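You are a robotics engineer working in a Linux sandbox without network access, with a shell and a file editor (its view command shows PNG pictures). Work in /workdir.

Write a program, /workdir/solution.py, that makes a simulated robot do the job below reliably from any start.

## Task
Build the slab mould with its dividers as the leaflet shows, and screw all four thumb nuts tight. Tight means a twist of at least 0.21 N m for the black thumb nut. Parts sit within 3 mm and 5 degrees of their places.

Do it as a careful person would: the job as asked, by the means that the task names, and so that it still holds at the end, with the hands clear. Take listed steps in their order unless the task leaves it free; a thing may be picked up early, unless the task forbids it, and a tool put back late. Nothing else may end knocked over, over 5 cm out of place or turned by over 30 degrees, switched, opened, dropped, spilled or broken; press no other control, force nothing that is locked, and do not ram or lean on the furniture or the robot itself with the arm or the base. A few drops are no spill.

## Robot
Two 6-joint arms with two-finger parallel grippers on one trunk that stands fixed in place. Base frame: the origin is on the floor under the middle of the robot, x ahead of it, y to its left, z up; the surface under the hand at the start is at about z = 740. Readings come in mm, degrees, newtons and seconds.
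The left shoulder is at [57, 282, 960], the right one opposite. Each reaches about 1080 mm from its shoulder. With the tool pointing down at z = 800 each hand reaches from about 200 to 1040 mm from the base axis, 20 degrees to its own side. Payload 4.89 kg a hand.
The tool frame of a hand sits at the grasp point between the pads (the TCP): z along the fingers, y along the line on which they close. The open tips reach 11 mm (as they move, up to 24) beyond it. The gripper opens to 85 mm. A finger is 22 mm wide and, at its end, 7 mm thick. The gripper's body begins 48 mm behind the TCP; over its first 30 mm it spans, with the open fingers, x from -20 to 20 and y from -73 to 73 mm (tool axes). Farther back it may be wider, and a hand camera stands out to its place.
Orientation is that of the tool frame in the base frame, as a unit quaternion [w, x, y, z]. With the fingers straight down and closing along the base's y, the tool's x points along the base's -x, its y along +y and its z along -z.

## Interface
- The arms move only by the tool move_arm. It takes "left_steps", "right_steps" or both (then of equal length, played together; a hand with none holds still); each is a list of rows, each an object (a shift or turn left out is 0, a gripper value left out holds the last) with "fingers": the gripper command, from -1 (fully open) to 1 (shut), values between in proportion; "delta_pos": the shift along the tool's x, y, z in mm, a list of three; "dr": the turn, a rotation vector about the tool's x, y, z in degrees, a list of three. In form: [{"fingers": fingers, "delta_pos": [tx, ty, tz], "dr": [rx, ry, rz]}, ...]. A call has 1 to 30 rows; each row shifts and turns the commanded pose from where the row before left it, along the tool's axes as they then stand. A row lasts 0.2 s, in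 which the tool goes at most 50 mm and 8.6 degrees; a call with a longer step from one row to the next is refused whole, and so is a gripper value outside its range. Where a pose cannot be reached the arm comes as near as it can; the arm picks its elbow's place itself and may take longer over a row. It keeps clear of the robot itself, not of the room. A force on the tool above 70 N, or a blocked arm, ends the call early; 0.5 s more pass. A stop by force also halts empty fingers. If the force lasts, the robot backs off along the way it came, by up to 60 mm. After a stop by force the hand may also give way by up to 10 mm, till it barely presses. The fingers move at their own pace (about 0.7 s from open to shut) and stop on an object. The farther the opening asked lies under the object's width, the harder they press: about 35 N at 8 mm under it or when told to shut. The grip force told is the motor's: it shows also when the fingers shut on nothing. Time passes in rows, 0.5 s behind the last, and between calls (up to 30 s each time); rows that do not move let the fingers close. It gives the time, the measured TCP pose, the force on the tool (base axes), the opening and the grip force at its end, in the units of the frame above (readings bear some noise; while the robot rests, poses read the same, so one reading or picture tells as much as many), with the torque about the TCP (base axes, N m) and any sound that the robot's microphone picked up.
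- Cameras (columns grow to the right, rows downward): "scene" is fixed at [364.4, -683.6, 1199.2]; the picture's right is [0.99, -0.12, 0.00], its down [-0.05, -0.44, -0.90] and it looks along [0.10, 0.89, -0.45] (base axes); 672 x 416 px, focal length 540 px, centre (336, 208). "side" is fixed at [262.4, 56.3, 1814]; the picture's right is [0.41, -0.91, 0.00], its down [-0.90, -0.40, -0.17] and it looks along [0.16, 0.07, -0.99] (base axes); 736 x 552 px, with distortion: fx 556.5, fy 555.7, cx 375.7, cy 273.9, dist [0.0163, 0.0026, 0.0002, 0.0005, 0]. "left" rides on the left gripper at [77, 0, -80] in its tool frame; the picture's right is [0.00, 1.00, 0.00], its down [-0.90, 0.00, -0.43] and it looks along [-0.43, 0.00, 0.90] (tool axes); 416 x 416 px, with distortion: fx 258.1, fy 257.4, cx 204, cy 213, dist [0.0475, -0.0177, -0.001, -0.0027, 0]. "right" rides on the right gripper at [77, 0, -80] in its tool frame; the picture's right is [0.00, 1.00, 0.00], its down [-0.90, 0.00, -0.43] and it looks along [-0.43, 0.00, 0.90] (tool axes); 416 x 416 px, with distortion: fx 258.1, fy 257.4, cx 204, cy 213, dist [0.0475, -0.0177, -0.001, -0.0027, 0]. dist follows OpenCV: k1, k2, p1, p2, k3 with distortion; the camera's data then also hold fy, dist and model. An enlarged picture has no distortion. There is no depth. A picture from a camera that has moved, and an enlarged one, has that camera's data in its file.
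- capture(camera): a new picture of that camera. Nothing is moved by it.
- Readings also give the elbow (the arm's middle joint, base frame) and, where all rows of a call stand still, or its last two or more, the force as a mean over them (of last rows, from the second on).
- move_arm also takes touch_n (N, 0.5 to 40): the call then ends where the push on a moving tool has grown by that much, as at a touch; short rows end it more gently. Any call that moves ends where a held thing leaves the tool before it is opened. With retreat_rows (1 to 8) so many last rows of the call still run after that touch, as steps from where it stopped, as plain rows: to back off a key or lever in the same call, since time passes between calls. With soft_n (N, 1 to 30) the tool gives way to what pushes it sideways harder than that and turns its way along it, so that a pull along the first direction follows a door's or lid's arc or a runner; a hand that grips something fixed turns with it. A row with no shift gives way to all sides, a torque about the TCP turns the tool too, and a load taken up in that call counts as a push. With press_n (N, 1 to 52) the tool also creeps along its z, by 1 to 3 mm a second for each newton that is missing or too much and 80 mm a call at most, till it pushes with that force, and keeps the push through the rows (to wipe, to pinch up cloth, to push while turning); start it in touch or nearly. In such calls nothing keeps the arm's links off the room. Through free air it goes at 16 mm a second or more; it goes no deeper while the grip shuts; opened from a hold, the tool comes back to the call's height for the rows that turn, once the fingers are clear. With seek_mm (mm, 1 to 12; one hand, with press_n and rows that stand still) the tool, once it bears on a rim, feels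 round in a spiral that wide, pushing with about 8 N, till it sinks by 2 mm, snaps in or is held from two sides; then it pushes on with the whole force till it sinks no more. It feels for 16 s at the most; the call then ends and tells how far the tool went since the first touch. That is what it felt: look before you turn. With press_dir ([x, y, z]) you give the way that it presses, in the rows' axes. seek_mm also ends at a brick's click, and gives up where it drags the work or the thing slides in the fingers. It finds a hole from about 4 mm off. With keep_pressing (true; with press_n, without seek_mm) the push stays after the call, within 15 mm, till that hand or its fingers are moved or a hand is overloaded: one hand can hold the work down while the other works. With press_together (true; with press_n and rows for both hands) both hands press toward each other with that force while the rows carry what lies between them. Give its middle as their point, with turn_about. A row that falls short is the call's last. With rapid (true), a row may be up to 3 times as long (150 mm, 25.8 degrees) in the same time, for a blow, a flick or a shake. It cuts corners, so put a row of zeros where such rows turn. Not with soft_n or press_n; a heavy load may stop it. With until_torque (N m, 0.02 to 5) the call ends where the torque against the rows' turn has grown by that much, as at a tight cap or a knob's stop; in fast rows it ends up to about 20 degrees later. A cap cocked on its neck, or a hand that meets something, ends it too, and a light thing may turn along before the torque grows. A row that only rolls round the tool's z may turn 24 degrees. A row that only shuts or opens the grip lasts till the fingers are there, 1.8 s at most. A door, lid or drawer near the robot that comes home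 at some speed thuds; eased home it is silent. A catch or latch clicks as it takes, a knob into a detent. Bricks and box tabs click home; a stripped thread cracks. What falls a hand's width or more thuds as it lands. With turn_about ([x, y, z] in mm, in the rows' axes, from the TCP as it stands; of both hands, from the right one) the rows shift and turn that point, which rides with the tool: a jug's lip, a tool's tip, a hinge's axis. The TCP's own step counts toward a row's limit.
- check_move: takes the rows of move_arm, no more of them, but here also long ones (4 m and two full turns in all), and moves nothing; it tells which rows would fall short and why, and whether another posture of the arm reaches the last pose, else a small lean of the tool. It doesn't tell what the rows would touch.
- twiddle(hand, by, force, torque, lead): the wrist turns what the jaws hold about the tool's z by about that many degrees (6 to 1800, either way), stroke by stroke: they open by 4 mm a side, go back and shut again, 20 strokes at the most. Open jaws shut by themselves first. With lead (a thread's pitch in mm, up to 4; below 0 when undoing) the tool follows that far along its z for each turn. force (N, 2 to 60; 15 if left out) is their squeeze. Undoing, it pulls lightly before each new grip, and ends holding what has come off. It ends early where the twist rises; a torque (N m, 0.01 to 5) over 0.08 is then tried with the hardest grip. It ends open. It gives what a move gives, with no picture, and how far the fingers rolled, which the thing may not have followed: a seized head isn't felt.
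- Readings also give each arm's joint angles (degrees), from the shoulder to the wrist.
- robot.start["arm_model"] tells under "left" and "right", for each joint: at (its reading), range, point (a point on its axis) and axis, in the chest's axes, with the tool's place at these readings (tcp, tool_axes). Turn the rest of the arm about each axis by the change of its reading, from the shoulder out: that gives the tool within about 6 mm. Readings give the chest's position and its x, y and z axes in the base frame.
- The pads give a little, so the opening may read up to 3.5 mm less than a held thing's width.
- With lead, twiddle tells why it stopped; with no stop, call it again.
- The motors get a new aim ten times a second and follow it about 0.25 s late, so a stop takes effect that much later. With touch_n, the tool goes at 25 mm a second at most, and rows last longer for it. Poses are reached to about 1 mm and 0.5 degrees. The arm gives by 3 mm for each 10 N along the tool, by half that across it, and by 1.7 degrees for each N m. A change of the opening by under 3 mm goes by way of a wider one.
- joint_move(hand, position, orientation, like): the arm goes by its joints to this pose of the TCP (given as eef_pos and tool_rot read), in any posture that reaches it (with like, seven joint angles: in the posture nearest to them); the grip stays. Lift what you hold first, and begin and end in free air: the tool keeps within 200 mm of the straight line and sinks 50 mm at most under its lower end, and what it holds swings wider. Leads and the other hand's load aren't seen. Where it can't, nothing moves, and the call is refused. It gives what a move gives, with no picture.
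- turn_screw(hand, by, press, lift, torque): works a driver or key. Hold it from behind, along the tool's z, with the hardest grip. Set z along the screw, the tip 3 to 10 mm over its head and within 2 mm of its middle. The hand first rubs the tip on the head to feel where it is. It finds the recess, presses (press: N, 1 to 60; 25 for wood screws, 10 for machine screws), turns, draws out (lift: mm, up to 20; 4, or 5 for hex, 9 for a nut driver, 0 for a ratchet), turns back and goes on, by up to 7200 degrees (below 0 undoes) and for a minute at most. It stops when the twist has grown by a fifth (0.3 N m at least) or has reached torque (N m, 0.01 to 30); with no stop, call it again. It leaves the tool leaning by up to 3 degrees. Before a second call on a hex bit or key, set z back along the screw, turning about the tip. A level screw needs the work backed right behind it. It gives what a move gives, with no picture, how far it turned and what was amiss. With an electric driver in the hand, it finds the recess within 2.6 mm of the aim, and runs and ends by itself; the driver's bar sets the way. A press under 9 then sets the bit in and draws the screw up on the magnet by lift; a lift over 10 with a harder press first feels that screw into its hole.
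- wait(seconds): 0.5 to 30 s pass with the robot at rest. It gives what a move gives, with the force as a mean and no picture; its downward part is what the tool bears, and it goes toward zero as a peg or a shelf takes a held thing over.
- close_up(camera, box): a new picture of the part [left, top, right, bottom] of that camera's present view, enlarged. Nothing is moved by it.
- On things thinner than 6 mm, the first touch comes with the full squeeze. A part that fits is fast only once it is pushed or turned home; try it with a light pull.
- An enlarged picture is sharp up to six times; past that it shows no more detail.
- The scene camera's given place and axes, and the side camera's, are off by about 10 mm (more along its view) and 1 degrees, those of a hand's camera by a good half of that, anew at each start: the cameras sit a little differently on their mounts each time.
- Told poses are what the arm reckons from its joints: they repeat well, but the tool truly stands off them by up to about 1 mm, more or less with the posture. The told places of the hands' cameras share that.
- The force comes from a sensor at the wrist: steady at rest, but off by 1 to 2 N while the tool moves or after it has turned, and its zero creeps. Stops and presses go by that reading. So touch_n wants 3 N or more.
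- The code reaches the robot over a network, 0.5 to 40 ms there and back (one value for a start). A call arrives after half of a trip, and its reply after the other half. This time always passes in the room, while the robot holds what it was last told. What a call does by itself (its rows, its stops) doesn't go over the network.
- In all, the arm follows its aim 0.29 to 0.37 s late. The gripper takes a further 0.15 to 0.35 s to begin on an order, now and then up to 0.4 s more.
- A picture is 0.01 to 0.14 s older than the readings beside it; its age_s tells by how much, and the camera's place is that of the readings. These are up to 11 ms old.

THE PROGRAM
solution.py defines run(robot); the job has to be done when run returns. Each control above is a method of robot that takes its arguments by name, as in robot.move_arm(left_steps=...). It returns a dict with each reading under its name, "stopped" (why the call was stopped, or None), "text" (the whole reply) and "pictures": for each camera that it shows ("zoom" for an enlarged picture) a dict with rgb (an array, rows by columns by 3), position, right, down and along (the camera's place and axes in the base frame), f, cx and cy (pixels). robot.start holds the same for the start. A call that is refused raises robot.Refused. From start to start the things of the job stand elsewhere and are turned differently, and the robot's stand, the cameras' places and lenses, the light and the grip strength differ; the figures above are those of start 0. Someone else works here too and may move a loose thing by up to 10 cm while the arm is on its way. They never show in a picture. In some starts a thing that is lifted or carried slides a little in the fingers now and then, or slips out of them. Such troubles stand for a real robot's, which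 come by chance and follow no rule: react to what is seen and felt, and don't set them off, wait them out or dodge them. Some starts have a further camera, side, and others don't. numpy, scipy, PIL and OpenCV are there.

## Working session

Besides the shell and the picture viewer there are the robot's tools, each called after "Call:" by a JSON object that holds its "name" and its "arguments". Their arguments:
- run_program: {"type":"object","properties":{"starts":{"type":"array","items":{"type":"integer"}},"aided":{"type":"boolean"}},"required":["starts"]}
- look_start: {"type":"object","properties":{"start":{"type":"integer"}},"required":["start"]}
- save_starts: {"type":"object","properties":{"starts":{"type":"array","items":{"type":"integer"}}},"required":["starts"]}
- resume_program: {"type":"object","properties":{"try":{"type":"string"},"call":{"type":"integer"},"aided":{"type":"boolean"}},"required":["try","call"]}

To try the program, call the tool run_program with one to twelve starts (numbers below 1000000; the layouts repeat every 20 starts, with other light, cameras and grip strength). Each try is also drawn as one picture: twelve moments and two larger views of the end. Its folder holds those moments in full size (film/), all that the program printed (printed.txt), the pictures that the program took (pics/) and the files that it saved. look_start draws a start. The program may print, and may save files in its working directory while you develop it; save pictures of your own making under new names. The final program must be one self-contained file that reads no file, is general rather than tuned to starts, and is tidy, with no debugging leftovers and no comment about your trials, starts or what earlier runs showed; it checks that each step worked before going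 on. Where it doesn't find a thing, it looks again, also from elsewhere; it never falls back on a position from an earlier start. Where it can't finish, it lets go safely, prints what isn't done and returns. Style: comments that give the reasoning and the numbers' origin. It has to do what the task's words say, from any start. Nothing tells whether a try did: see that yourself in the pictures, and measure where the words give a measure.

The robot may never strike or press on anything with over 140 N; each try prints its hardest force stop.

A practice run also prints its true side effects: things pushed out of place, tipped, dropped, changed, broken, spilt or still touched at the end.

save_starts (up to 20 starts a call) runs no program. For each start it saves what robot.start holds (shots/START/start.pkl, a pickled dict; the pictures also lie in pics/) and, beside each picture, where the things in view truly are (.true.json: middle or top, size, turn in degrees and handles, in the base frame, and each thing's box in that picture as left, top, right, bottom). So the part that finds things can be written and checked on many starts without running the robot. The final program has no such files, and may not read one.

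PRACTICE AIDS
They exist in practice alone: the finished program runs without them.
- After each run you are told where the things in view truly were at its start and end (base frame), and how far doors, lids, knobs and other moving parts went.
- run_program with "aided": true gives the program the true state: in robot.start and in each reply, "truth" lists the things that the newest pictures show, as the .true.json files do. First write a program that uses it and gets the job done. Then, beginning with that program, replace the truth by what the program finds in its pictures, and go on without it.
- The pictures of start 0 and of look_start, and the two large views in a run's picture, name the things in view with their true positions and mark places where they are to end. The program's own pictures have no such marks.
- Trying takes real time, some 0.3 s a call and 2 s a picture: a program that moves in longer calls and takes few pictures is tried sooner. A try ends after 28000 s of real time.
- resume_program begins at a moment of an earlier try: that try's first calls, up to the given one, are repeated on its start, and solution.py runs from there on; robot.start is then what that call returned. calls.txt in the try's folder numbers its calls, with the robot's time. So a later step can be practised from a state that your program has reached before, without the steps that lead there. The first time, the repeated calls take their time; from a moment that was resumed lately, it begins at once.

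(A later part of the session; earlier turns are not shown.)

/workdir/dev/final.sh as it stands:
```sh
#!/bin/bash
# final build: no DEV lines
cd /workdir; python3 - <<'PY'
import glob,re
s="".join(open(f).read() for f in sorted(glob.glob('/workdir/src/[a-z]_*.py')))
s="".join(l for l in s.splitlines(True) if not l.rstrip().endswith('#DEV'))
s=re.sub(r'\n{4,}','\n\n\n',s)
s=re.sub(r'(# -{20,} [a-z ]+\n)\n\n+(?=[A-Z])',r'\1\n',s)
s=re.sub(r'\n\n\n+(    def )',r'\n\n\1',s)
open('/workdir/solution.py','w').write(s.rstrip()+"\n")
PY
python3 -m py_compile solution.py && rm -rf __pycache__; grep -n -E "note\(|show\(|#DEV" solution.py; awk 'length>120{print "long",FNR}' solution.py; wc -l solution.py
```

```bash
cd /workdir; sed -n 1165,1450p solution.py
```

```text
            places = []
            for _, place in sorted(found, key=lambda item: -item[0]):
                if len(places) < 3 and all(apart(place, better) > 60 for better in places):
                    places.append(place)
        self.guesses[kind] = places
        return places

    def find_part(self, seats, fallen_first):
        """A hand, and the shape and exact pose of a loose part for these seats; that pose becomes the first guess.

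        If no guess holds, all the table is looked at again, also for parts that have fallen over.
        """
        kind = seats[0].kind
        for again in (False, True):
            if again or not self.overview:
                self.survey()
            for shape in filter(None, (kind.fallen, kind) if fallen_first else (kind, kind.fallen if again else None)):
                guesses = self.guesses_for(shape)
                while guesses:
                    hand = self.use(self.choose_hand(guesses[0], seats), guesses[0])
                    if (seen := self.inspect(hand, shape, guesses[0])) is not None:
                        guesses[0] = seen[1]
                        return hand, *seen
                    guesses.pop(0)
        raise Trouble(f"no loose {kind.name} is to be seen")

    def viewpoint(self, hand, kind, guess):
        """A pose that the arm can take to see all of a part, at best from straight above; or None."""
        height = 210 if kind is NUT else 290 if kind is LONG_WALL or kind is not kind.upright else 250
        along, lean = (0, 0) if kind is NUT else (wrap(yaw_of(guess), 180), 18)
        back, across = (along - math.copysign(turn, along) for turn in (180, 90))
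        slant = 0.35 * height
        for yaw, pitch, ahead in ((along, lean, 0), (along, 0, slant), (back, lean, 0), (back, 0, slant),
                                  (across, 0, slant)):
            goal = self.within_room(hand.over(guess[:3, 3], height, yaw, pitch, ahead))
            if self.can_take(hand, goal) and hand.can_go(goal):
                return goal
        return None

    def inspect(self, hand, kind, guess):
        """Looks closely at a part. Its shape and exact pose, or None if none is thereabouts."""
        for _ in range(3):
            guess = self.at_rest(kind, guess)
            if (goal := self.viewpoint(hand, kind, guess)) is None:
                return None
            self.move(hand, goal, gap=FULL_GAP)
            views = [hand.look()]
            levels = [guess[2, 3]] if kind is kind.upright else self.table + kind.rest + np.array(FALLEN_LEVELS)
            plans = [Plan(views, z, guess[:2, 3] - 260, guess[:2, 3] + 260, 1.5) for z in levels]
            found = [(score - apart(place, guess) / 150, place)
                     for plan in plans for score, place in self.loose_parts(plan, kind) if score > 0.35]
            if not found:
                return None
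            place = self.at_rest(kind, max(found, key=lambda item: item[0])[1])
            if apart(place, guess) < 15 and (kind is NUT or abs(wrap(yaw_of(place) - yaw_of(guess), 180)) < 8):
                break
            guess = place
        if kind is NUT:
            return self.inspect_nut(hand, place)
        halves = [[(0, 0, 0), (x * kind.length / 2, 0, 0)] for x in (-1, 1)]
        views = [hand.zoom(apply(place, half), kind.width / 2 + 8) for half in halves]
        # Grooves and slots tell which way round a part is. A fallen part's height is known only roughly.
        turns = (0, 180) if kind.grooved or kind is not kind.upright else (0,)
        lifts, reach = ((0,), 1.5) if kind is kind.upright else ((-20, -10, 0, 10), 3.0)
        fits = [Fit(views, place @ pose(0, 0, lift, turn), kind.outline, kind, LEVEL_AND_HEIGHT, search=5, reach=reach)
                for turn in turns for lift in lifts]
        best = max(fits, key=lambda fit: fit.along + fit.across)
        return (kind, self.at_rest(kind, best.pose)) if best.sure(0.7) else None

    def inspect_nut(self, hand, place):
        """How the nut lies that is under the camera, and its exact pose; None if it is no nut."""
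        views = [hand.zoom(place[:3, 3], 25)]
        fit = Fit(views, place, NUT.outline, NUT, SHIFT, search=5)
        if fit.sure(0.6):
            # The knob's back is plain; the boss shows as a ring, on the half that casts a shadow.
            boss = Fit(views, fit.pose, NUT_BOSS_UP.outline, NUT, SHIFT)
            return NUT_BOSS_UP if boss.along + boss.across > 0.6 else NUT, fit.pose
        top = raised(place, NUT_ON_RIM.height - NUT.height)
        fits = [Fit(views, top @ pose(yaw=turn), NUT_ON_RIM.outline, NUT, LEVEL, search=6)
                for turn in range(0, 360, 20)]
        best = max(fits, key=lambda fit: fit.along + fit.across)
        return (NUT_ON_RIM, best.pose) if best.sure(0.6) else None

    # ------------------------------------------------------------------------ picking up

    def choose_hand(self, guess, seats):
        """The hand that has to stretch least for a part and the nearest of its seats."""
        def stretch(hand):
            if hand.stretch(guess) < CRAMPED:
                return REACH
            return max(hand.stretch(guess), min(hand.stretch(self.mould @ seat.place) for seat in seats))

        # A change of hands takes time, so the one at work goes on while it has room to spare.
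        if stretch(self.active) < REACH - 90:
            return self.active
        return min((self.left, self.right), key=stretch)

    def room(self, grip, gap):
        """How far the gripper, at a pose and opening, stays from the mould as it stands by now."""
        points = apply(inv(self.mould) @ grip, gripper_outline(gap))
        boxes = [(np.eye(4), BASE_SIZE)] + [(seat.place, (seat.kind.length, seat.kind.width)) for seat in self.done]
        boxes += [(pose(x * STUD_X, y * STUD_Y, STUD_TOP), (8, 8)) for x in (-1, 1) for y in (-1, 1)]
        room = math.inf
        for top, size in boxes:
            local = apply(inv(top), points)
            outside = np.maximum(np.abs(local[local[:, 2] < 1.5, :2]) - np.array(size) / 2, 0)
            room = np.linalg.norm(outside, axis=1).min(initial=room)
        return room

    def ways(self, hand, kind, place, seats):
        """The ways to take a part to a seat, as (the hand's pose on the part, seat, the part's pose in it).

        The best come first: those that grip the middle, where the part's weight cannot turn it
        in the fingers, and that roll the wrist least. A part that is handed over has no place.
        """
        z = TIP_REACH - kind.grip_depth
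        if kind is NUT:
            grips = [pose(0, 0, z, yaw) for yaw in (0, 45, -45, 60, -60, 90, -90)]
        else:
            # A short wall may stand so near the mould that its middle cannot be reached. These
            # shifts keep an end or a groove under the camera.
            shifts = (0, -11, -23, 35, 47) if kind is SHORT_WALL else (0,)
            grips = [pose(yaw=turn) @ pose(shift, 0, z) for shift in shifts for turn in (0, 180)]
        ways = []
        for grip, (order, seat) in itertools.product(grips, enumerate(seats)):
            # A nut goes on its stud with the hand wound back, whatever its grip.
            wound_back = pose(*apply(self.mould, seat.place[:3, 3]), WOUND_BACK - yaw_of(grip))
            for target in [inv(self.mould) @ wound_back] if kind is NUT else seat.poses():
                ends = [end @ grip for end in (place, self.mould @ target) if end is not None]
                if all(self.can_take(hand, end) and self.room(end, kind.opening) > 3 for end in ends):
                    cost = 30 * abs(grip[0, 3]) + 100 * order + sum(abs(yaw_of(end)) for end in ends)
                    ways.append((cost, ends, (grip, seat, target)))
        return [way[1:] for way in sorted(ways, key=lambda way: way[0])]

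    def choose_way(self, hand, kind, place, seats, skip=0):
        """The best way that the arm can really go, after passing over `skip` of them; or None."""
        ways = self.ways(hand, kind, place, seats)
        skip %= max(len(ways), 1)
        return next((way for ends, way in ways[skip:] + ways[:skip] if self.can_dip(hand, *ends)), None)

    def can_dip(self, hand, *goals):
        return hand.can_go(*[stop for goal in goals for stop in (raised(goal, 120), goal, raised(goal, 120))])

    def draw_aside(self, hand, place, by):
        """Slides a part along its own y, with the fingertips on its top."""
        self.move(hand, pose(*place[:2, 3], self.clear, wrap(yaw_of(place) + 90, 180)), gap=40)
        hand.feel_down(place[2, 3] + TIP_REACH + 8, 5, touch=8)
        if hand.feel_down(place[2, 3] + TIP_REACH - 8, 1.5) and hand.pose[2, 3] < place[2, 3] + TIP_REACH + 3:
            pressed = raised(hand.aim, -3)      # some 6 N
            hand.follow([pressed] + hand.line(pressed, shifted(pressed, *by * place[:2, 1]), speed=4))
        hand.go(raised(hand.aim, 20))

    def lookout(self, hand, kind, goal):
        """The pose just off a part from which the camera sees its landmark, if any, from straight above."""
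        return goal @ pose(-kind.landmark - hand.lens[0] if kind.landmark else 0, 0, kind.grip_depth + 12)

    def come_down(self, hand, kind, goal):
        self.move(hand, at_height(goal, max(self.clear, goal[2, 3])), gap=kind.opening)
        if hand.feel(goal, 5, touch=8):
            raise Trouble(f"the hand met something on its way to the {kind.name}")
        hand.go(goal)

    def pick(self, hand, kind, place, grip):
        """Comes down to a part, makes sure that it is still there, and lifts it."""
        self.come_down(hand, kind, self.lookout(hand, kind, place @ grip))
        fit, _ = Held(hand, kind, place).sight(SHIFT if kind is NUT else LEVEL, 5)
        if not fit.sure() or kind is NUT and apart(fit.pose, place) > 2:
            raise Trouble(f"the {kind.name} is no longer where it was seen")
        # A nut is now seen at a slant, less exactly than before.
        return self.lift(self.grasp(hand, kind, place if kind is NUT else fit.pose, grip))

    def grasp(self, hand, kind, place, grip):
        """Grips the part that is just before the fingers."""
        goal = place @ grip
        above = backed(goal, kind.grip_depth + 12)
        hand.go(above)
        hand.align(above, np.array([[-30, 0, -TIP_REACH], [30, 0, -TIP_REACH]]), 0.5)
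        if kind.height < kind.grip_depth:
            # A sheet that lies flat: the tips feel for what it lies on, and leave room for their swing.
            if hand.feel(goal, 1.5, touch=4):
                hand.go(raised(hand.aim, 2.5))
        elif hand.feel(goal, 4, touch=6):
            raise Trouble(f"the fingers met something on their way to the {kind.name}")
        hand.open_to(0)
        held = Held(hand, kind, place, gripped=True)
        if not held.is_gripped():
            hand.open_to(kind.opening)
            hand.go(above)
            raise Trouble(f"the fingers missed the {kind.name}")
        hand.held = held
        return held

    def lift(self, held):
        """Slowly while the part may still rub on what it stands in, then up to the height for carrying."""
        hand = held.hand
        if not hand.follow(hand.line(hand.aim, raised(hand.aim, 24), 6, eased=False), still=0):
            raise Trouble(f"lifting the {held.kind.name} was stopped: {hand.reply['stopped']}")
        hand.go(at_height(hand.aim, self.carry_height(held)), speed=30)
        return held

    def release(self, held):
        hand = held.hand
        hand.open_to(held.kind.opening)
        hand.held = None
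        hand.go(backed(hand.aim, held.kind.grip_depth + 10), speed=15)

    def set_down(self, held, place):
        """Stands the held part on a place, by feel, and lets go; gives its pose there."""
        hand = held.hand
        goal = place @ inv(held.in_hand)
        self.move(hand, at_height(goal, self.carry_height(held)))
        if not hand.feel(raised(goal, 30), 5, touch=6):
            hand.align(raised(goal, 30), held.feet(), 0.4)
        hand.feel_down(goal[2, 3] - 4, 2.0)
        standing = hand.pose @ held.in_hand
        self.release(held)
        return pose(*standing[:2, 3], place[2, 3], yaw_of(standing))

    # ------------------------------------------------------------------------ fallen parts

    def bare_share(self, view, kind, place, x, side):
        """How much bare table or liner a view shows where a finger would come down beside a fallen part."""
        along, out = np.meshgrid(x + np.arange(-13, 14), side * (kind.width / 2 + np.arange(6, 18)))
        rgb = view.colours(apply(place, np.stack([along, out, np.full(out.shape, -kind.height)], axis=-1)))
        return float(np.mean(np.maximum(likeness(rgb, "table"), likeness(rgb, "shaded liner")) > 0.5))

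    def in_the_way(self, place):
        """Whether a fallen part lies on the mould, or on top of parts that stand."""
        on_mould = np.all(np.abs(apply(inv(self.mould), place[:3, 3])[:2]) < np.array(BASE_SIZE) / 2 + 15)
        return on_mould or place[2, 3] > self.table + WALL_TOP + 10

    def choose_giver(self, hand, kind, place):
        """A hand and its grip across a fallen part that is under this hand's camera.

        If the fingers seem to have no room beside the part, it is drawn aside instead, and None is given.
        """
        view = hand.look()
        bare = {(end, side): self.bare_share(view, kind, place, end * GIVERS_SHIFT, side)
                for end in (-1, 1) for side in (-1, 1)}
        # On top of the mould, or on the rack, no bare ground shows beside a part. There, and where it
        # would not be drawn aside, the fingers feel for their room.
        by_feel = (place[2, 3] > self.table + 10 + (WALL_TOP if self.in_the_way(place) else kind.rest)
                   or self.drawn_from is not None and apart(self.drawn_from, place) < 5)
        for giver in (hand, self.other(hand)):
            # The edge that belongs on top has to face the other hand; with a wall either will do.
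            for end in (1, -1) if kind.upright.grooved else (-giver.outward,):
                grip = pose(yaw=90 - 90 * end) @ pose(GIVERS_SHIFT, 0, tip_reach(kind.opening) - kind.grip_depth)
                goal = place @ grip
                if ((by_feel or min(bare[end, -1], bare[end, 1]) > 0.85) and giver.stretch(goal) < REACH
                        and giver.can_roll_to(goal, spare=3) and self.can_dip(self.use(giver, place), goal)):
                    return giver, grip
        left, right = (bare[-1, side] + bare[1, side] for side in (1, -1))
        self.draw_aside(self.use(hand, place), place, math.copysign(25, left - right))
        self.drawn_from = place
        return None

    def hand_over(self, flat, grip):
        """The other hand takes a part that is held across its height, as it would take it if it stood."""
        giver, taker, kind = flat.hand, self.other(flat.hand), flat.kind.upright
        # The hands lean by 45 degrees, each to its own side, where both arms have room for that
        # and the taker sees the part against the table.
        spot = self.home[0] + 20, np.clip(giver.aim[1, 3], -200, 280), self.table + 210
        self.move(self.use(giver), pose(*spot, roll=45 * taker.outward))
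        top = pose(0, taker.outward * kind.height / 2, -kind.width / 2, roll=-90 * taker.outward)
        place = giver.pose @ pose(*flat.in_hand[:3, 3]) @ top @ pose(yaw=yaw_of(grip))
        lookout = self.lookout(taker, kind, place @ grip)
        taker.go(backed(lookout, 80), gap=kind.opening)
        taker.go(lookout, speed=20)
        fit, _ = Held(taker, kind, place).sight(LEVEL, 5)
        if fit.across < 0.5:
            raise Trouble(f"the {kind.name} is not to be seen in the other hand")
        # Where its end does not stand out, the giver's measure of its place along itself is kept.
        place = fit.pose if fit.along > 0.5 else fit.pose @ pose((inv(fit.pose) @ place)[0, 3])
        held = self.grasp(taker, kind, place, grip)
        held.origin = raised(flat.origin, kind.height - kind.width)
        self.release(flat)
        giver.go(backed(giver.aim, 60))
        self.use(taker)
        return held

    def pass_nut(self, held, kind, giving, taking):
        """The other hand takes a nut by its knob, one finger going between this hand's two."""
        giver, taker = held.hand, self.other(held.hand)
        self.move(self.use(giver), giving)
        taker.go(backed(taking, 80), gap=kind.opening)
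        taker.go(backed(taking, 40), speed=20)
```

```bash
cd /workdir; dev/final.sh; python3 dev/unused.py; cp solution.py solution_039.py.bak; cp -r src src_039; md5sum solution.py
```

```text
1806 solution.py
unused top ['run']
unused attrs []
undefined? misses {'liner', 'sightings'}
undefined? measure {'outline', 'what', 'self', 'views'}
undefined? numbers {'self'}
undefined? stretch {'guess', 'seats', 'self'}
6bc664e85ec40166349563e67c5f29b6  solution.py
```

Call:
{"name": "run_program", "arguments": {"starts": [124,125,126,127,128,129,130,131,132,133,134,135]}}

```text
start 124: the program ran to its end; ended at 2626 s after 1123 calls; force stops 0; side effects: none; picture: runs/039_start124/film.png
truly, at the start (base frame, mm): mould base middle [596.0, 70.0, 782.0], turned -93.0 degrees; long mould wall middle [556.0, 413.0, 762.0], turned -2.0 degrees; short mould wall middle [559.0, 304.0, 762.0], turned -99.0 degrees; long divider middle [515.0, -261.0, 783.0], turned 2.0 degrees; dark batten middle [436.0, 120.0, 747.0], turned 6.0 degrees; long mould wall middle [567.0, 356.0, 762.0], turned -2.0 degrees; short mould wall middle [517.0, 253.0, 762.0], turned -90.0 degrees; long divider middle [516.0, -297.0, 783.0], turned 2.0 degrees; dark batten middle [342.0, 182.0, 747.0], turned -7.0 degrees; short divider middle [511.0, -117.0, 783.0], turned 2.0 degrees; short divider middle [512.0, -153.0, 783.0], turned 2.0 degrees; short divider middle [513.0, -189.0, 783.0], turned 2.0 degrees; short divider middle [514.0, -225.0, 783.0], turned 2.0 degrees; black thumb nut middle [362.0, 31.0, 749.0], turned -92.0 degrees; black thumb nut middle [383.0, -56.0, 749.0], turned -88.0 degrees; black thumb nut middle [413.0, 301.0, 749.0], turned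 -150.0 degrees
truly, at the end (base frame, mm): mould base middle [593.0, 69.0, 782.0], turned -93.0 degrees; long mould wall middle [683.0, 65.0, 779.0], turned 87.0 degrees; short mould wall middle [600.0, 185.0, 779.0], turned -93.0 degrees; long divider middle [566.0, 71.0, 788.0], turned 87.0 degrees; dark batten middle [599.0, 201.0, 809.0], turned 87.0 degrees; long mould wall middle [504.0, 74.0, 779.0], turned -93.0 degrees; short mould wall middle [587.0, -46.0, 779.0], turned 87.0 degrees; long divider middle [620.0, 68.0, 788.0], turned 87.0 degrees; dark batten middle [586.0, -62.0, 809.0], turned -93.0 degrees; short divider middle [596.0, 135.0, 788.0], turned -3.0 degrees; short divider middle [594.0, 91.0, 788.0], turned -3.0 degrees; short divider middle [592.0, 47.0, 788.0], turned -3.0 degrees; short divider middle [589.0, 3.0, 788.0], turned -3.0 degrees; black thumb nut middle [511.0, 205.0, 825.0], turned 3.0 degrees; black thumb nut middle [675.0, -67.0, 825.0], turned 34.0 degrees; black thumb nut middle [688.0, 197.0, 825.0], turned -55.0 degrees
The far long wall is in place.
The near long wall is in place.
The left short wall is in place.
The right short wall is in place.
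The far long divider is in place.
The near long divider is in place.
The short divider 1 is in place.
The short divider 2 is in place.
The short divider 3 is in place.
The short divider 4 is in place.
The right batten is in place.
The left batten is in place.
The far left thumb nut is in place.
The near left thumb nut is in place.
Trying again: the thumb nut has slipped out of the fingers
The far right thumb nut is in place.
The near right thumb nut is in place.
The mould is built and its four nuts are tight.

start 125: the program ran to its end; ended at 2569 s after 1094 calls; force stops 0; side effects: none; picture: runs/039_start125/film.png
truly, at the start (base frame, mm): mould base middle [597.0, 137.0, 782.0], turned -96.0 degrees; long mould wall middle [568.0, 576.0, 762.0], turned -24.0 degrees; short mould wall middle [545.0, 394.0, 762.0], turned -95.0 degrees; long divider middle [526.0, -226.0, 783.0], turned 4.0 degrees; dark batten middle [438.0, 161.0, 747.0], turned 0.0 degrees; long mould wall middle [517.0, 450.0, 762.0], turned 4.0 degrees; short mould wall middle [580.0, 329.0, 762.0], turned -83.0 degrees; long divider middle [529.0, -262.0, 783.0], turned 4.0 degrees; dark batten middle [373.0, 156.0, 747.0], turned -175.0 degrees; short divider middle [516.0, -82.0, 783.0], turned 4.0 degrees; short divider middle [519.0, -118.0, 783.0], turned 4.0 degrees; short divider middle [521.0, -154.0, 783.0], turned 4.0 degrees; short divider middle [524.0, -190.0, 783.0], turned 4.0 degrees; black thumb nut middle [422.0, -7.0, 749.0], turned -180.0 degrees; black thumb nut middle [706.0, -61.0, 749.0], turned 163.0 degrees; black thumb nut middle [366.0, -193.0, 749.0], turned -54.0 degrees
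truly, at the end (base frame, mm): mould base middle [596.0, 137.0, 782.0], turned -96.0 degrees; long mould wall middle [684.0, 128.0, 779.0], turned 84.0 degrees; short mould wall middle [608.0, 253.0, 779.0], turned -96.0 degrees; long divider middle [569.0, 140.0, 788.0], turned 84.0 degrees; dark batten middle [610.0, 268.0, 809.0], turned -96.0 degrees; long mould wall middle [507.0, 147.0, 779.0], turned -96.0 degrees; short mould wall middle [583.0, 22.0, 779.0], turned 84.0 degrees; long divider middle [622.0, 134.0, 788.0], turned 84.0 degrees; dark batten middle [581.0, 6.0, 809.0], turned -96.0 degrees; short divider middle [602.0, 203.0, 788.0], turned -6.0 degrees; short divider middle [598.0, 159.0, 788.0], turned -6.0 degrees; short divider middle [593.0, 115.0, 788.0], turned -6.0 degrees; short divider middle [588.0, 72.0, 788.0], turned -6.0 degrees; black thumb nut middle [698.0, 259.0, 825.0], turned -94.0 degrees; black thumb nut middle [670.0, -4.0, 825.0], turned -110.0 degrees; black thumb nut middle [493.0, 15.0, 825.0], turned 31.0 degrees
The far long wall is in place.
The near long wall is in place.
The left short wall is in place.
The right short wall is in place.
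The far long divider is in place.
The near long divider is in place.
The short divider 1 is in place.
The short divider 2 is in place.
The short divider 3 is in place.
The short divider 4 is in place.
The right batten is in place.
The left batten is in place.
The far left thumb nut is in place.
The near left thumb nut is in place.
The far right thumb nut is in place.
The near right thumb nut is in place.
The mould is built and its four nuts are tight.

start 126: the program ran to its end; ended at 2537 s after 1087 calls; force stops 0; side effects: none; picture: runs/039_start126/film.png
truly, at the start (base frame, mm): mould base middle [535.0, 30.0, 782.0], turned -97.0 degrees; long mould wall middle [431.0, 459.0, 762.0], turned 17.0 degrees; short mould wall middle [550.0, 311.0, 762.0], turned -79.0 degrees; long divider middle [536.0, -331.0, 783.0], turned -9.0 degrees; dark batten middle [358.0, 213.0, 747.0], turned -9.0 degrees; long mould wall middle [599.0, 371.0, 762.0], turned -1.0 degrees; short mould wall middle [562.0, 226.0, 762.0], turned -88.0 degrees; long divider middle [531.0, -367.0, 783.0], turned -9.0 degrees; dark batten middle [286.0, 86.0, 747.0], turned -3.0 degrees; short divider middle [558.0, -189.0, 783.0], turned -9.0 degrees; short divider middle [553.0, -224.0, 783.0], turned -9.0 degrees; short divider middle [547.0, -260.0, 783.0], turned -9.0 degrees; short divider middle [542.0, -295.0, 783.0], turned -9.0 degrees; black thumb nut middle [357.0, -84.0, 749.0], turned -84.0 degrees; black thumb nut middle [408.0, -263.0, 749.0], turned 122.0 degrees; black thumb nut middle [427.0, 248.0, 749.0], turned -41.0 degrees
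truly, at the end (base frame, mm): mould base middle [533.0, 31.0, 782.0], turned -97.0 degrees; long mould wall middle [622.0, 20.0, 779.0], turned 83.0 degrees; short mould wall middle [547.0, 146.0, 779.0], turned -97.0 degrees; long divider middle [506.0, 35.0, 788.0], turned 83.0 degrees; dark batten middle [517.0, -100.0, 809.0], turned -97.0 degrees; long mould wall middle [444.0, 42.0, 779.0], turned -97.0 degrees; short mould wall middle [518.0, -84.0, 779.0], turned 83.0 degrees; long divider middle [560.0, 28.0, 788.0], turned 83.0 degrees; dark batten middle [548.0, 162.0, 809.0], turned -97.0 degrees; short divider middle [540.0, 97.0, 788.0], turned -7.0 degrees; short divider middle [536.0, 53.0, 788.0], turned -7.0 degrees; short divider middle [530.0, 9.0, 788.0], turned -7.0 degrees; short divider middle [524.0, -34.0, 788.0], turned -7.0 degrees; black thumb nut middle [461.0, 173.0, 825.0], turned 1.0 degrees; black thumb nut middle [429.0, -89.0, 825.0], turned -157.0 degrees; black thumb nut middle [637.0, 151.0, 825.0], turned 42.0 degrees
The far long wall is in place.
The near long wall is in place.
The left short wall is in place.
The right short wall is in place.
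The far long divider is in place.
The near long divider is in place.
The short divider 1 is in place.
The short divider 2 is in place.
The short divider 3 is in place.
The short divider 4 is in place.
The right batten is in place.
The left batten is in place.
The far left thumb nut is in place.
The near left thumb nut is in place.
The far right thumb nut is in place.
The near right thumb nut is in place.
The mould is built and its four nuts are tight.

start 127: the program ran to its end; ended at 2461 s after 1065 calls; force stops 0; side effects: none; picture: runs/039_start127/film.png
truly, at the start (base frame, mm): mould base middle [470.0, 131.0, 782.0], turned -83.0 degrees; long mould wall middle [407.0, 518.0, 762.0], turned 175.0 degrees; short mould wall middle [493.0, 383.0, 762.0], turned -88.0 degrees; long divider middle [517.0, -220.0, 783.0], turned -6.0 degrees; dark batten middle [313.0, 316.0, 747.0], turned -4.0 degrees; long mould wall middle [413.0, 459.0, 762.0], turned 0.0 degrees; short mould wall middle [452.0, 316.0, 762.0], turned -92.0 degrees; long divider middle [513.0, -256.0, 783.0], turned -6.0 degrees; dark batten middle [241.0, 227.0, 747.0], turned -5.0 degrees; short divider middle [531.0, -77.0, 783.0], turned -6.0 degrees; short divider middle [528.0, -112.0, 783.0], turned -6.0 degrees; short divider middle [524.0, -148.0, 783.0], turned -6.0 degrees; short divider middle [520.0, -184.0, 783.0], turned -6.0 degrees; black thumb nut middle [322.0, -124.0, 749.0], turned 151.0 degrees; black thumb nut middle [325.0, -201.0, 749.0], turned -126.0 degrees; black thumb nut middle [311.0, 72.0, 749.0], turned 76.0 degrees
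truly, at the end (base frame, mm): mould base middle [469.0, 131.0, 782.0], turned -83.0 degrees; long mould wall middle [558.0, 142.0, 779.0], turned 97.0 degrees; short mould wall middle [455.0, 247.0, 779.0], turned -83.0 degrees; long divider middle [442.0, 128.0, 788.0], turned -83.0 degrees; dark batten middle [454.0, 262.0, 809.0], turned -83.0 degrees; long mould wall middle [380.0, 121.0, 779.0], turned -83.0 degrees; short mould wall middle [482.0, 17.0, 779.0], turned 97.0 degrees; long divider middle [496.0, 135.0, 788.0], turned -83.0 degrees; dark batten middle [484.0, 0.0, 809.0], turned -83.0 degrees; short divider middle [462.0, 197.0, 788.0], turned 7.0 degrees; short divider middle [467.0, 153.0, 788.0], turned 7.0 degrees; short divider middle [471.0, 109.0, 788.0], turned 7.0 degrees; short divider middle [476.0, 66.0, 788.0], turned 7.0 degrees; black thumb nut middle [573.0, 11.0, 825.0], turned -126.0 degrees; black thumb nut middle [396.0, -10.0, 825.0], turned -39.0 degrees; black thumb nut middle [542.0, 273.0, 825.0], turned 162.0 degrees
The far long wall is in place.
The near long wall is in place.
The left short wall is in place.
The right short wall is in place.
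The far long divider is in place.
The near long divider is in place.
The short divider 1 is in place.
The short divider 2 is in place.
The short divider 3 is in place.
The short divider 4 is in place.
The right batten is in place.
The left batten is in place.
The far left thumb nut is in place.
The near left thumb nut is in place.
The far right thumb nut is in place.
The near right thumb nut is in place.
The mould is built and its four nuts are tight.

start 128: the program ran to its end; ended at 2521 s after 1121 calls; force stops 0; side effects: none; picture: runs/039_start128/film.png
truly, at the start (base frame, mm): mould base middle [511.0, 66.0, 782.0], turned -90.0 degrees; long mould wall middle [506.0, 533.0, 762.0], turned -171.0 degrees; short mould wall middle [485.0, 357.0, 762.0], turned 83.0 degrees; long divider middle [491.0, -285.0, 783.0], turned -3.0 degrees; dark batten middle [369.0, 189.0, 747.0], turned -3.0 degrees; long mould wall middle [493.0, 443.0, 762.0], turned 9.0 degrees; short mould wall middle [492.0, 283.0, 762.0], turned -105.0 degrees; long divider middle [489.0, -321.0, 783.0], turned -3.0 degrees; dark batten middle [300.0, 170.0, 747.0], turned -10.0 degrees; short divider middle [500.0, -141.0, 783.0], turned -3.0 degrees; short divider middle [498.0, -177.0, 783.0], turned -3.0 degrees; short divider middle [496.0, -213.0, 783.0], turned -3.0 degrees; short divider middle [494.0, -249.0, 783.0], turned -3.0 degrees; black thumb nut middle [311.0, -35.0, 749.0], turned -147.0 degrees; black thumb nut middle [273.0, -136.0, 749.0], turned 26.0 degrees; black thumb nut middle [343.0, -118.0, 749.0], turned -26.0 degrees
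truly, at the end (base frame, mm): mould base middle [510.0, 66.0, 782.0], turned -90.0 degrees; long mould wall middle [599.0, 67.0, 779.0], turned 90.0 degrees; short mould wall middle [511.0, -49.0, 779.0], turned 90.0 degrees; long divider middle [483.0, 66.0, 788.0], turned -89.0 degrees; dark batten middle [509.0, 198.0, 809.0], turned -90.0 degrees; long mould wall middle [421.0, 66.0, 779.0], turned -90.0 degrees; short mould wall middle [509.0, 183.0, 779.0], turned -90.0 degrees; long divider middle [537.0, 67.0, 788.0], turned -89.0 degrees; dark batten middle [511.0, -66.0, 809.0], turned -90.0 degrees; short divider middle [509.0, 132.0, 788.0], turned 1.0 degrees; short divider middle [510.0, 88.0, 788.0], turned 0.0 degrees; short divider middle [510.0, 44.0, 788.0], turned 0.0 degrees; short divider middle [511.0, 0.0, 788.0], turned 0.0 degrees; black thumb nut middle [420.0, 198.0, 825.0], turned -58.0 degrees; black thumb nut middle [422.0, -66.0, 825.0], turned 116.0 degrees; black thumb nut middle [600.0, -65.0, 825.0], turned 63.0 degrees
The far long wall is in place.
The near long wall is in place.
The right short wall is in place.
The left short wall is in place.
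The far long divider is in place.
The near long divider is in place.
The short divider 1 is in place.
The short divider 2 is in place.
The short divider 3 is in place.
The short divider 4 is in place.
The right batten is in place.
The left batten is in place.
The far left thumb nut is in place.
Trying again: the thumb nut is no longer where it was seen
The near left thumb nut is in place.
The far right thumb nut is in place.
The near right thumb nut is in place.
The mould is built and its four nuts are tight.

start 129: the program ran to its end; ended at 2436 s after 1052 calls; force stops 0; side effects: none; picture: runs/039_start129/film.png
truly, at the start (base frame, mm): mould base middle [560.0, -21.0, 782.0], turned -89.0 degrees; long mould wall middle [519.0, 428.0, 762.0], turned 179.0 degrees; short mould wall middle [603.0, 369.0, 762.0], turned 100.0 degrees; long divider middle [548.0, -404.0, 783.0], turned 0.0 degrees; dark batten middle [376.0, 39.0, 747.0], turned 0.0 degrees; long mould wall middle [562.0, 273.0, 762.0], turned -161.0 degrees; short mould wall middle [497.0, 174.0, 762.0], turned -94.0 degrees; long divider middle [548.0, -440.0, 783.0], turned 0.0 degrees; dark batten middle [303.0, 55.0, 747.0], turned 8.0 degrees; short divider middle [548.0, -260.0, 783.0], turned 0.0 degrees; short divider middle [548.0, -296.0, 783.0], turned 0.0 degrees; short divider middle [548.0, -332.0, 783.0], turned 0.0 degrees; short divider middle [548.0, -368.0, 783.0], turned 0.0 degrees; black thumb nut middle [372.0, -123.0, 749.0], turned -70.0 degrees; black thumb nut middle [427.0, -234.0, 749.0], turned 27.0 degrees; black thumb nut middle [314.0, -164.0, 749.0], turned 164.0 degrees
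truly, at the end (base frame, mm): mould base middle [559.0, -21.0, 782.0], turned -89.0 degrees; long mould wall middle [648.0, -20.0, 779.0], turned 91.0 degrees; short mould wall middle [561.0, -137.0, 779.0], turned 91.0 degrees; long divider middle [532.0, -22.0, 788.0], turned -89.0 degrees; dark batten middle [556.0, 111.0, 809.0], turned -89.0 degrees; long mould wall middle [469.0, -23.0, 779.0], turned -89.0 degrees; short mould wall middle [557.0, 94.0, 779.0], turned -89.0 degrees; long divider middle [586.0, -21.0, 788.0], turned -89.0 degrees; dark batten middle [561.0, -153.0, 809.0], turned 91.0 degrees; short divider middle [558.0, 45.0, 788.0], turned 1.0 degrees; short divider middle [558.0, 1.0, 788.0], turned 1.0 degrees; short divider middle [559.0, -44.0, 788.0], turned 1.0 degrees; short divider middle [560.0, -87.0, 788.0], turned 1.0 degrees; black thumb nut middle [645.0, 113.0, 825.0], turned 16.0 degrees; black thumb nut middle [650.0, -151.0, 825.0], turned 112.0 degrees; black thumb nut middle [467.0, 109.0, 825.0], turned -110.0 degrees
The far long wall is in place.
The near long wall is in place.
The right short wall is in place.
The left short wall is in place.
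The far long divider is in place.
The near long divider is in place.
The short divider 1 is in place.
The short divider 2 is in place.
The short divider 3 is in place.
The short divider 4 is in place.
The right batten is in place.
The left batten is in place.
The far left thumb nut is in place.
The near left thumb nut is in place.
The far right thumb nut is in place.
The near right thumb nut is in place.
The mould is built and its four nuts are tight.

start 130: the program ran to its end; ended at 2504 s after 1111 calls; force stops 0; side effects: none; picture: runs/039_start130/film.png
truly, at the start (base frame, mm): mould base middle [590.0, 181.0, 782.0], turned -85.0 degrees; long mould wall middle [513.0, 555.0, 762.0], turned -1.0 degrees; short mould wall middle [495.0, 657.0, 762.0], turned -129.0 degrees; long divider middle [614.0, -155.0, 783.0], turned 1.0 degrees; dark batten middle [414.0, 197.0, 747.0], turned -4.0 degrees; long mould wall middle [537.0, 478.0, 762.0], turned -16.0 degrees; short mould wall middle [606.0, 386.0, 762.0], turned -92.0 degrees; long divider middle [615.0, -191.0, 783.0], turned 1.0 degrees; dark batten middle [351.0, 278.0, 747.0], turned -1.0 degrees; short divider middle [613.0, -11.0, 783.0], turned 1.0 degrees; short divider middle [613.0, -47.0, 783.0], turned 1.0 degrees; short divider middle [614.0, -83.0, 783.0], turned 1.0 degrees; short divider middle [614.0, -119.0, 783.0], turned 1.0 degrees; black thumb nut middle [341.0, -24.0, 749.0], turned -71.0 degrees; black thumb nut middle [327.0, 109.0, 749.0], turned 8.0 degrees; black thumb nut middle [480.0, -18.0, 749.0], turned 167.0 degrees
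truly, at the end (base frame, mm): mould base middle [589.0, 181.0, 782.0], turned -85.0 degrees; long mould wall middle [678.0, 188.0, 779.0], turned 95.0 degrees; short mould wall middle [580.0, 296.0, 779.0], turned -85.0 degrees; long divider middle [562.0, 179.0, 788.0], turned -85.0 degrees; dark batten middle [577.0, 313.0, 809.0], turned -85.0 degrees; long mould wall middle [500.0, 174.0, 779.0], turned -85.0 degrees; short mould wall middle [598.0, 65.0, 779.0], turned 95.0 degrees; long divider middle [616.0, 183.0, 788.0], turned -85.0 degrees; dark batten middle [600.0, 49.0, 809.0], turned -85.0 degrees; short divider middle [584.0, 246.0, 788.0], turned 5.0 degrees; short divider middle [587.0, 203.0, 788.0], turned 5.0 degrees; short divider middle [591.0, 159.0, 788.0], turned 5.0 degrees; short divider middle [594.0, 115.0, 788.0], turned 5.0 degrees; black thumb nut middle [689.0, 57.0, 825.0], turned 9.0 degrees; black thumb nut middle [666.0, 320.0, 825.0], turned 91.0 degrees; black thumb nut middle [489.0, 305.0, 825.0], turned -155.0 degrees
The far long wall is in place.
The near long wall is in place.
The left short wall is in place.
The right short wall is in place.
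The far long divider is in place.
The near long divider is in place.
The short divider 1 is in place.
The short divider 2 is in place.
The short divider 3 is in place.
The short divider 4 is in place.
The right batten is in place.
The left batten is in place.
Trying again: the thumb nut is no longer where it was seen
The far left thumb nut is in place.
The near left thumb nut is in place.
The far right thumb nut is in place.
The near right thumb nut is in place.
The mould is built and its four nuts are tight.

start 131: the program ran to its end; ended at 2531 s after 1109 calls; force stops 0; side effects: none; picture: runs/039_start131/film.png
truly, at the start (base frame, mm): mould base middle [561.0, 107.0, 782.0], turned 86.0 degrees; long mould wall middle [487.0, 445.0, 762.0], turned -2.0 degrees; short mould wall middle [502.0, 290.0, 762.0], turned 89.0 degrees; long divider middle [458.0, -291.0, 783.0], turned -19.0 degrees; dark batten middle [372.0, 166.0, 747.0], turned -9.0 degrees; long mould wall middle [554.0, 382.0, 762.0], turned -8.0 degrees; short mould wall middle [407.0, 536.0, 762.0], turned 97.0 degrees; long divider middle [446.0, -325.0, 783.0], turned -19.0 degrees; dark batten middle [295.0, 144.0, 747.0], turned -9.0 degrees; short divider middle [506.0, -156.0, 783.0], turned -19.0 degrees; short divider middle [494.0, -190.0, 783.0], turned -19.0 degrees; short divider middle [482.0, -223.0, 783.0], turned -19.0 degrees; short divider middle [470.0, -257.0, 783.0], turned -19.0 degrees; black thumb nut middle [367.0, 368.0, 749.0], turned 40.0 degrees; black thumb nut middle [353.0, -52.0, 749.0], turned 13.0 degrees; black thumb nut middle [408.0, -55.0, 749.0], turned 98.0 degrees
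truly, at the end (base frame, mm): mould base middle [559.0, 108.0, 782.0], turned 86.0 degrees; long mould wall middle [648.0, 102.0, 779.0], turned 86.0 degrees; short mould wall middle [566.0, 223.0, 779.0], turned -94.0 degrees; long divider middle [532.0, 110.0, 788.0], turned 86.0 degrees; dark batten middle [568.0, 239.0, 809.0], turned -94.0 degrees; long mould wall middle [470.0, 113.0, 779.0], turned -94.0 degrees; short mould wall middle [552.0, -8.0, 779.0], turned 86.0 degrees; long divider middle [586.0, 106.0, 788.0], turned 86.0 degrees; dark batten middle [550.0, -23.0, 809.0], turned -94.0 degrees; short divider middle [563.0, 174.0, 788.0], turned -4.0 degrees; short divider middle [560.0, 130.0, 788.0], turned -4.0 degrees; short divider middle [558.0, 86.0, 788.0], turned -4.0 degrees; short divider middle [555.0, 42.0, 788.0], turned -4.0 degrees; black thumb nut middle [656.0, 234.0, 825.0], turned 127.0 degrees; black thumb nut middle [479.0, 245.0, 825.0], turned 95.0 degrees; black thumb nut middle [640.0, -29.0, 825.0], turned -179.0 degrees
The far long wall is in place.
The near long wall is in place.
The right short wall is in place.
The left short wall is in place.
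The far long divider is in place.
The near long divider is in place.
The short divider 1 is in place.
The short divider 2 is in place.
The short divider 3 is in place.
The short divider 4 is in place.
The right batten is in place.
The left batten is in place.
Trying again: the thumb nut is no longer where it was seen
The far left thumb nut is in place.
The near left thumb nut is in place.
The far right thumb nut is in place.
The near right thumb nut is in place.
The mould is built and its four nuts are tight.

start 132: the program ran to its end; ended at 2575 s after 1089 calls; force stops 0; side effects: none; picture: runs/039_start132/film.png
truly, at the start (base frame, mm): mould base middle [558.0, 74.0, 782.0], turned -85.0 degrees; long mould wall middle [441.0, 480.0, 762.0], turned -3.0 degrees; short mould wall middle [455.0, 555.0, 762.0], turned -99.0 degrees; long divider middle [550.0, -305.0, 783.0], turned -5.0 degrees; dark batten middle [373.0, 100.0, 747.0], turned 8.0 degrees; long mould wall middle [450.0, 405.0, 762.0], turned 12.0 degrees; short mould wall middle [487.0, 332.0, 762.0], turned -86.0 degrees; long divider middle [546.0, -341.0, 783.0], turned -5.0 degrees; dark batten middle [312.0, 165.0, 747.0], turned 0.0 degrees; short divider middle [563.0, -162.0, 783.0], turned -5.0 degrees; short divider middle [560.0, -197.0, 783.0], turned -5.0 degrees; short divider middle [556.0, -233.0, 783.0], turned -5.0 degrees; short divider middle [553.0, -269.0, 783.0], turned -5.0 degrees; black thumb nut middle [303.0, -19.0, 749.0], turned -122.0 degrees; black thumb nut middle [290.0, -146.0, 749.0], turned -126.0 degrees; black thumb nut middle [332.0, -292.0, 749.0], turned 90.0 degrees
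truly, at the end (base frame, mm): mould base middle [557.0, 74.0, 782.0], turned -85.0 degrees; long mould wall middle [646.0, 82.0, 779.0], turned 95.0 degrees; short mould wall middle [546.0, 189.0, 779.0], turned -85.0 degrees; long divider middle [530.0, 72.0, 788.0], turned -85.0 degrees; dark batten middle [545.0, 205.0, 809.0], turned 95.0 degrees; long mould wall middle [468.0, 66.0, 779.0], turned -85.0 degrees; short mould wall middle [568.0, -42.0, 779.0], turned 95.0 degrees; long divider middle [583.0, 77.0, 788.0], turned -85.0 degrees; dark batten middle [569.0, -58.0, 809.0], turned -85.0 degrees; short divider middle [551.0, 140.0, 788.0], turned 5.0 degrees; short divider middle [555.0, 96.0, 788.0], turned 5.0 degrees; short divider middle [559.0, 52.0, 788.0], turned 5.0 degrees; short divider middle [562.0, 8.0, 788.0], turned 6.0 degrees; black thumb nut middle [456.0, 197.0, 825.0], turned -35.0 degrees; black thumb nut middle [658.0, -49.0, 825.0], turned -39.0 degrees; black thumb nut middle [481.0, -66.0, 825.0], turned 174.0 degrees
The far long wall is in place.
The near long wall is in place.
The left short wall is in place.
The right short wall is in place.
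The far long divider is in place.
The near long divider is in place.
The short divider 1 is in place.
The short divider 2 is in place.
The short divider 3 is in place.
The short divider 4 is in place.
The right batten is in place.
The left batten is in place.
The far left thumb nut is in place.
The near left thumb nut is in place.
The far right thumb nut is in place.
The near right thumb nut is in place.
The mould is built and its four nuts are tight.

start 133: the program ran to its end; ended at 2485 s after 1094 calls; force stops 0; side effects: none; picture: runs/039_start133/film.png
truly, at the start (base frame, mm): mould base middle [522.0, 97.0, 782.0], turned -91.0 degrees; long mould wall middle [531.0, 569.0, 762.0], turned -36.0 degrees; short mould wall middle [549.0, 345.0, 762.0], turned -80.0 degrees; long divider middle [527.0, -241.0, 783.0], turned 9.0 degrees; dark batten middle [355.0, 115.0, 747.0], turned -8.0 degrees; long mould wall middle [557.0, 428.0, 762.0], turned 176.0 degrees; short mould wall middle [516.0, 283.0, 762.0], turned -98.0 degrees; long divider middle [532.0, -276.0, 783.0], turned 9.0 degrees; dark batten middle [287.0, 308.0, 747.0], turned 2.0 degrees; short divider middle [505.0, -98.0, 783.0], turned 9.0 degrees; short divider middle [511.0, -134.0, 783.0], turned 9.0 degrees; short divider middle [516.0, -170.0, 783.0], turned 9.0 degrees; short divider middle [521.0, -205.0, 783.0], turned 9.0 degrees; black thumb nut middle [345.0, -175.0, 749.0], turned -64.0 degrees; black thumb nut middle [316.0, -36.0, 749.0], turned 80.0 degrees; black thumb nut middle [385.0, 284.0, 749.0], turned -22.0 degrees
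truly, at the end (base frame, mm): mould base middle [520.0, 97.0, 782.0], turned -91.0 degrees; long mould wall middle [609.0, 95.0, 779.0], turned 89.0 degrees; short mould wall middle [522.0, 213.0, 779.0], turned -91.0 degrees; long divider middle [493.0, 98.0, 788.0], turned 89.0 degrees; dark batten middle [522.0, 229.0, 809.0], turned -91.0 degrees; long mould wall middle [431.0, 98.0, 779.0], turned -91.0 degrees; short mould wall middle [517.0, -19.0, 779.0], turned 89.0 degrees; long divider middle [547.0, 97.0, 788.0], turned 89.0 degrees; dark batten middle [518.0, -34.0, 809.0], turned 89.0 degrees; short divider middle [521.0, 163.0, 788.0], turned -1.0 degrees; short divider middle [520.0, 119.0, 788.0], turned -1.0 degrees; short divider middle [520.0, 75.0, 788.0], turned -1.0 degrees; short divider middle [519.0, 32.0, 788.0], turned -1.0 degrees; black thumb nut middle [606.0, -36.0, 825.0], turned 21.0 degrees; black thumb nut middle [433.0, 231.0, 825.0], turned 164.0 degrees; black thumb nut middle [611.0, 228.0, 825.0], turned 65.0 degrees
The far long wall is in place.
The near long wall is in place.
The left short wall is in place.
The right short wall is in place.
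The far long divider is in place.
The near long divider is in place.
The short divider 1 is in place.
The short divider 2 is in place.
The short divider 3 is in place.
The short divider 4 is in place.
The right batten is in place.
The left batten is in place.
The far left thumb nut is in place.
The near left thumb nut is in place.
The far right thumb nut is in place.
The near right thumb nut is in place.
The mould is built and its four nuts are tight.

start 134: the program ran to its end; ended at 1588 s after 954 calls; force stops 0; side effects: none; picture: runs/039_start134/film.png
truly, at the start (base frame, mm): mould base middle [476.0, 135.0, 782.0], turned 91.0 degrees; long mould wall middle [432.0, 565.0, 762.0], turned -12.0 degrees; short mould wall middle [350.0, 379.0, 762.0], turned -90.0 degrees; long divider middle [461.0, -248.0, 783.0], turned -11.0 degrees; dark batten middle [314.0, 174.0, 747.0], turned -3.0 degrees; long mould wall middle [397.0, 466.0, 762.0], turned 5.0 degrees; short mould wall middle [469.0, 332.0, 762.0], turned -84.0 degrees; long divider middle [455.0, -283.0, 783.0], turned -11.0 degrees; dark batten middle [261.0, 227.0, 747.0], turned -2.0 degrees; short divider middle [488.0, -106.0, 783.0], turned -11.0 degrees; short divider middle [481.0, -142.0, 783.0], turned -11.0 degrees; short divider middle [475.0, -177.0, 783.0], turned -11.0 degrees; short divider middle [468.0, -213.0, 783.0], turned -11.0 degrees; black thumb nut middle [276.0, -4.0, 749.0], turned -154.0 degrees; black thumb nut middle [306.0, -167.0, 749.0], turned 83.0 degrees; black thumb nut middle [225.0, 89.0, 749.0], turned -19.0 degrees
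truly, at the end (base frame, mm): mould base middle [476.0, 135.0, 782.0], turned 91.0 degrees; long mould wall middle [565.0, 137.0, 779.0], turned 91.0 degrees; short mould wall middle [474.0, 251.0, 779.0], turned -89.0 degrees; long divider middle [449.0, 135.0, 788.0], turned -89.0 degrees; dark batten middle [315.0, 174.0, 747.0], turned -3.0 degrees; long mould wall middle [387.0, 134.0, 779.0], turned -89.0 degrees; short mould wall middle [478.0, 20.0, 779.0], turned 91.0 degrees; long divider middle [503.0, 136.0, 788.0], turned -89.0 degrees; dark batten middle [281.0, 286.0, 747.0], turned -1.0 degrees; short divider middle [475.0, 201.0, 788.0], turned 1.0 degrees; short divider middle [476.0, 158.0, 788.0], turned 1.0 degrees; short divider middle [477.0, 114.0, 788.0], turned 1.0 degrees; short divider middle [477.0, 70.0, 788.0], turned 1.0 degrees; black thumb nut middle [276.0, -4.0, 749.0], turned -154.0 degrees; black thumb nut middle [306.0, -167.0, 749.0], turned 83.0 degrees; black thumb nut middle [225.0, 89.0, 749.0], turned -19.0 degrees
The far long wall is in place.
The near long wall is in place.
The left short wall is in place.
The right short wall is in place.
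The far long divider is in place.
The near long divider is in place.
The short divider 1 is in place.
The short divider 2 is in place.
The short divider 3 is in place.
The short divider 4 is in place.
Trying again: the batten is no longer where it was seen
Trying again: the fingers met something on their way to the batten
Trying again: the fingers met something on their way to the batten
Trying again: the fingers met something on their way to the batten
Trying again: the fingers met something on their way to the batten
Trying again: the right arm cannot reach [ 420. -520. 1040.]
Trying again: the fingers met something on their way to the batten
Trying again: the fingers met something on their way to the batten
Trying again: the fingers met something on their way to the batten
Stopped: no batten went in at 9 attempts
Not done: right batten, left batten, far left thumb nut, near left thumb nut, far right thumb nut, near right thumb nut

start 135: the program ran to its end; ended at 2630 s after 1177 calls; force stops 0; side effects: none; picture: runs/039_start135/film.png
truly, at the start (base frame, mm): mould base middle [466.0, 32.0, 782.0], turned -95.0 degrees; long mould wall middle [400.0, 370.0, 762.0], turned 175.0 degrees; short mould wall middle [463.0, 285.0, 762.0], turned -82.0 degrees; long divider middle [406.0, -355.0, 783.0], turned -7.0 degrees; dark batten middle [318.0, 109.0, 747.0], turned 0.0 degrees; long mould wall middle [477.0, 452.0, 762.0], turned 178.0 degrees; short mould wall middle [460.0, 222.0, 762.0], turned -84.0 degrees; long divider middle [402.0, -391.0, 783.0], turned -7.0 degrees; dark batten middle [254.0, 123.0, 747.0], turned -7.0 degrees; short divider middle [424.0, -212.0, 783.0], turned -7.0 degrees; short divider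 middle [419.0, -248.0, 783.0], turned -7.0 degrees; short divider middle [415.0, -284.0, 783.0], turned -7.0 degrees; short divider middle [411.0, -319.0, 783.0], turned -7.0 degrees; black thumb nut middle [232.0, -144.0, 749.0], turned 95.0 degrees; black thumb nut middle [565.0, -213.0, 749.0], turned 75.0 degrees; black thumb nut middle [259.0, -212.0, 749.0], turned -120.0 degrees
truly, at the end (base frame, mm): mould base middle [464.0, 32.0, 782.0], turned -95.0 degrees; long mould wall middle [375.0, 40.0, 779.0], turned -95.0 degrees; short mould wall middle [476.0, 147.0, 779.0], turned -95.0 degrees; long divider middle [437.0, 34.0, 788.0], turned 84.0 degrees; dark batten middle [475.0, 163.0, 809.0], turned -95.0 degrees; long mould wall middle [553.0, 24.0, 779.0], turned 85.0 degrees; short mould wall middle [453.0, -84.0, 779.0], turned 85.0 degrees; long divider middle [491.0, 29.0, 788.0], turned 84.0 degrees; dark batten middle [452.0, -100.0, 809.0], turned -95.0 degrees; short divider middle [471.0, 98.0, 788.0], turned -5.0 degrees; short divider middle [467.0, 53.0, 788.0], turned -5.0 degrees; short divider middle [462.0, 9.0, 788.0], turned -5.0 degrees; short divider middle [458.0, -34.0, 788.0], turned -5.0 degrees; black thumb nut middle [387.0, 171.0, 825.0], turned -177.0 degrees; black thumb nut middle [540.0, -108.0, 825.0], turned 160.0 degrees; black thumb nut middle [363.0, -92.0, 825.0], turned -33.0 degrees
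The far long wall is in place.
The near long wall is in place.
The left short wall is in place.
The right short wall is in place.
The far long divider is in place.
The near long divider is in place.
The short divider 1 is in place.
The short divider 2 is in place.
Trying again: the short divider has slipped out of the fingers
The short divider 3 is in place.
The short divider 4 is in place.
The right batten is in place.
The left batten is in place.
Trying again: the thumb nut is no longer where it was seen
The far left thumb nut is in place.
The near left thumb nut is in place.
The far right thumb nut is in place.
The near right thumb nut is in place.
The mould is built and its four nuts are tight.
```

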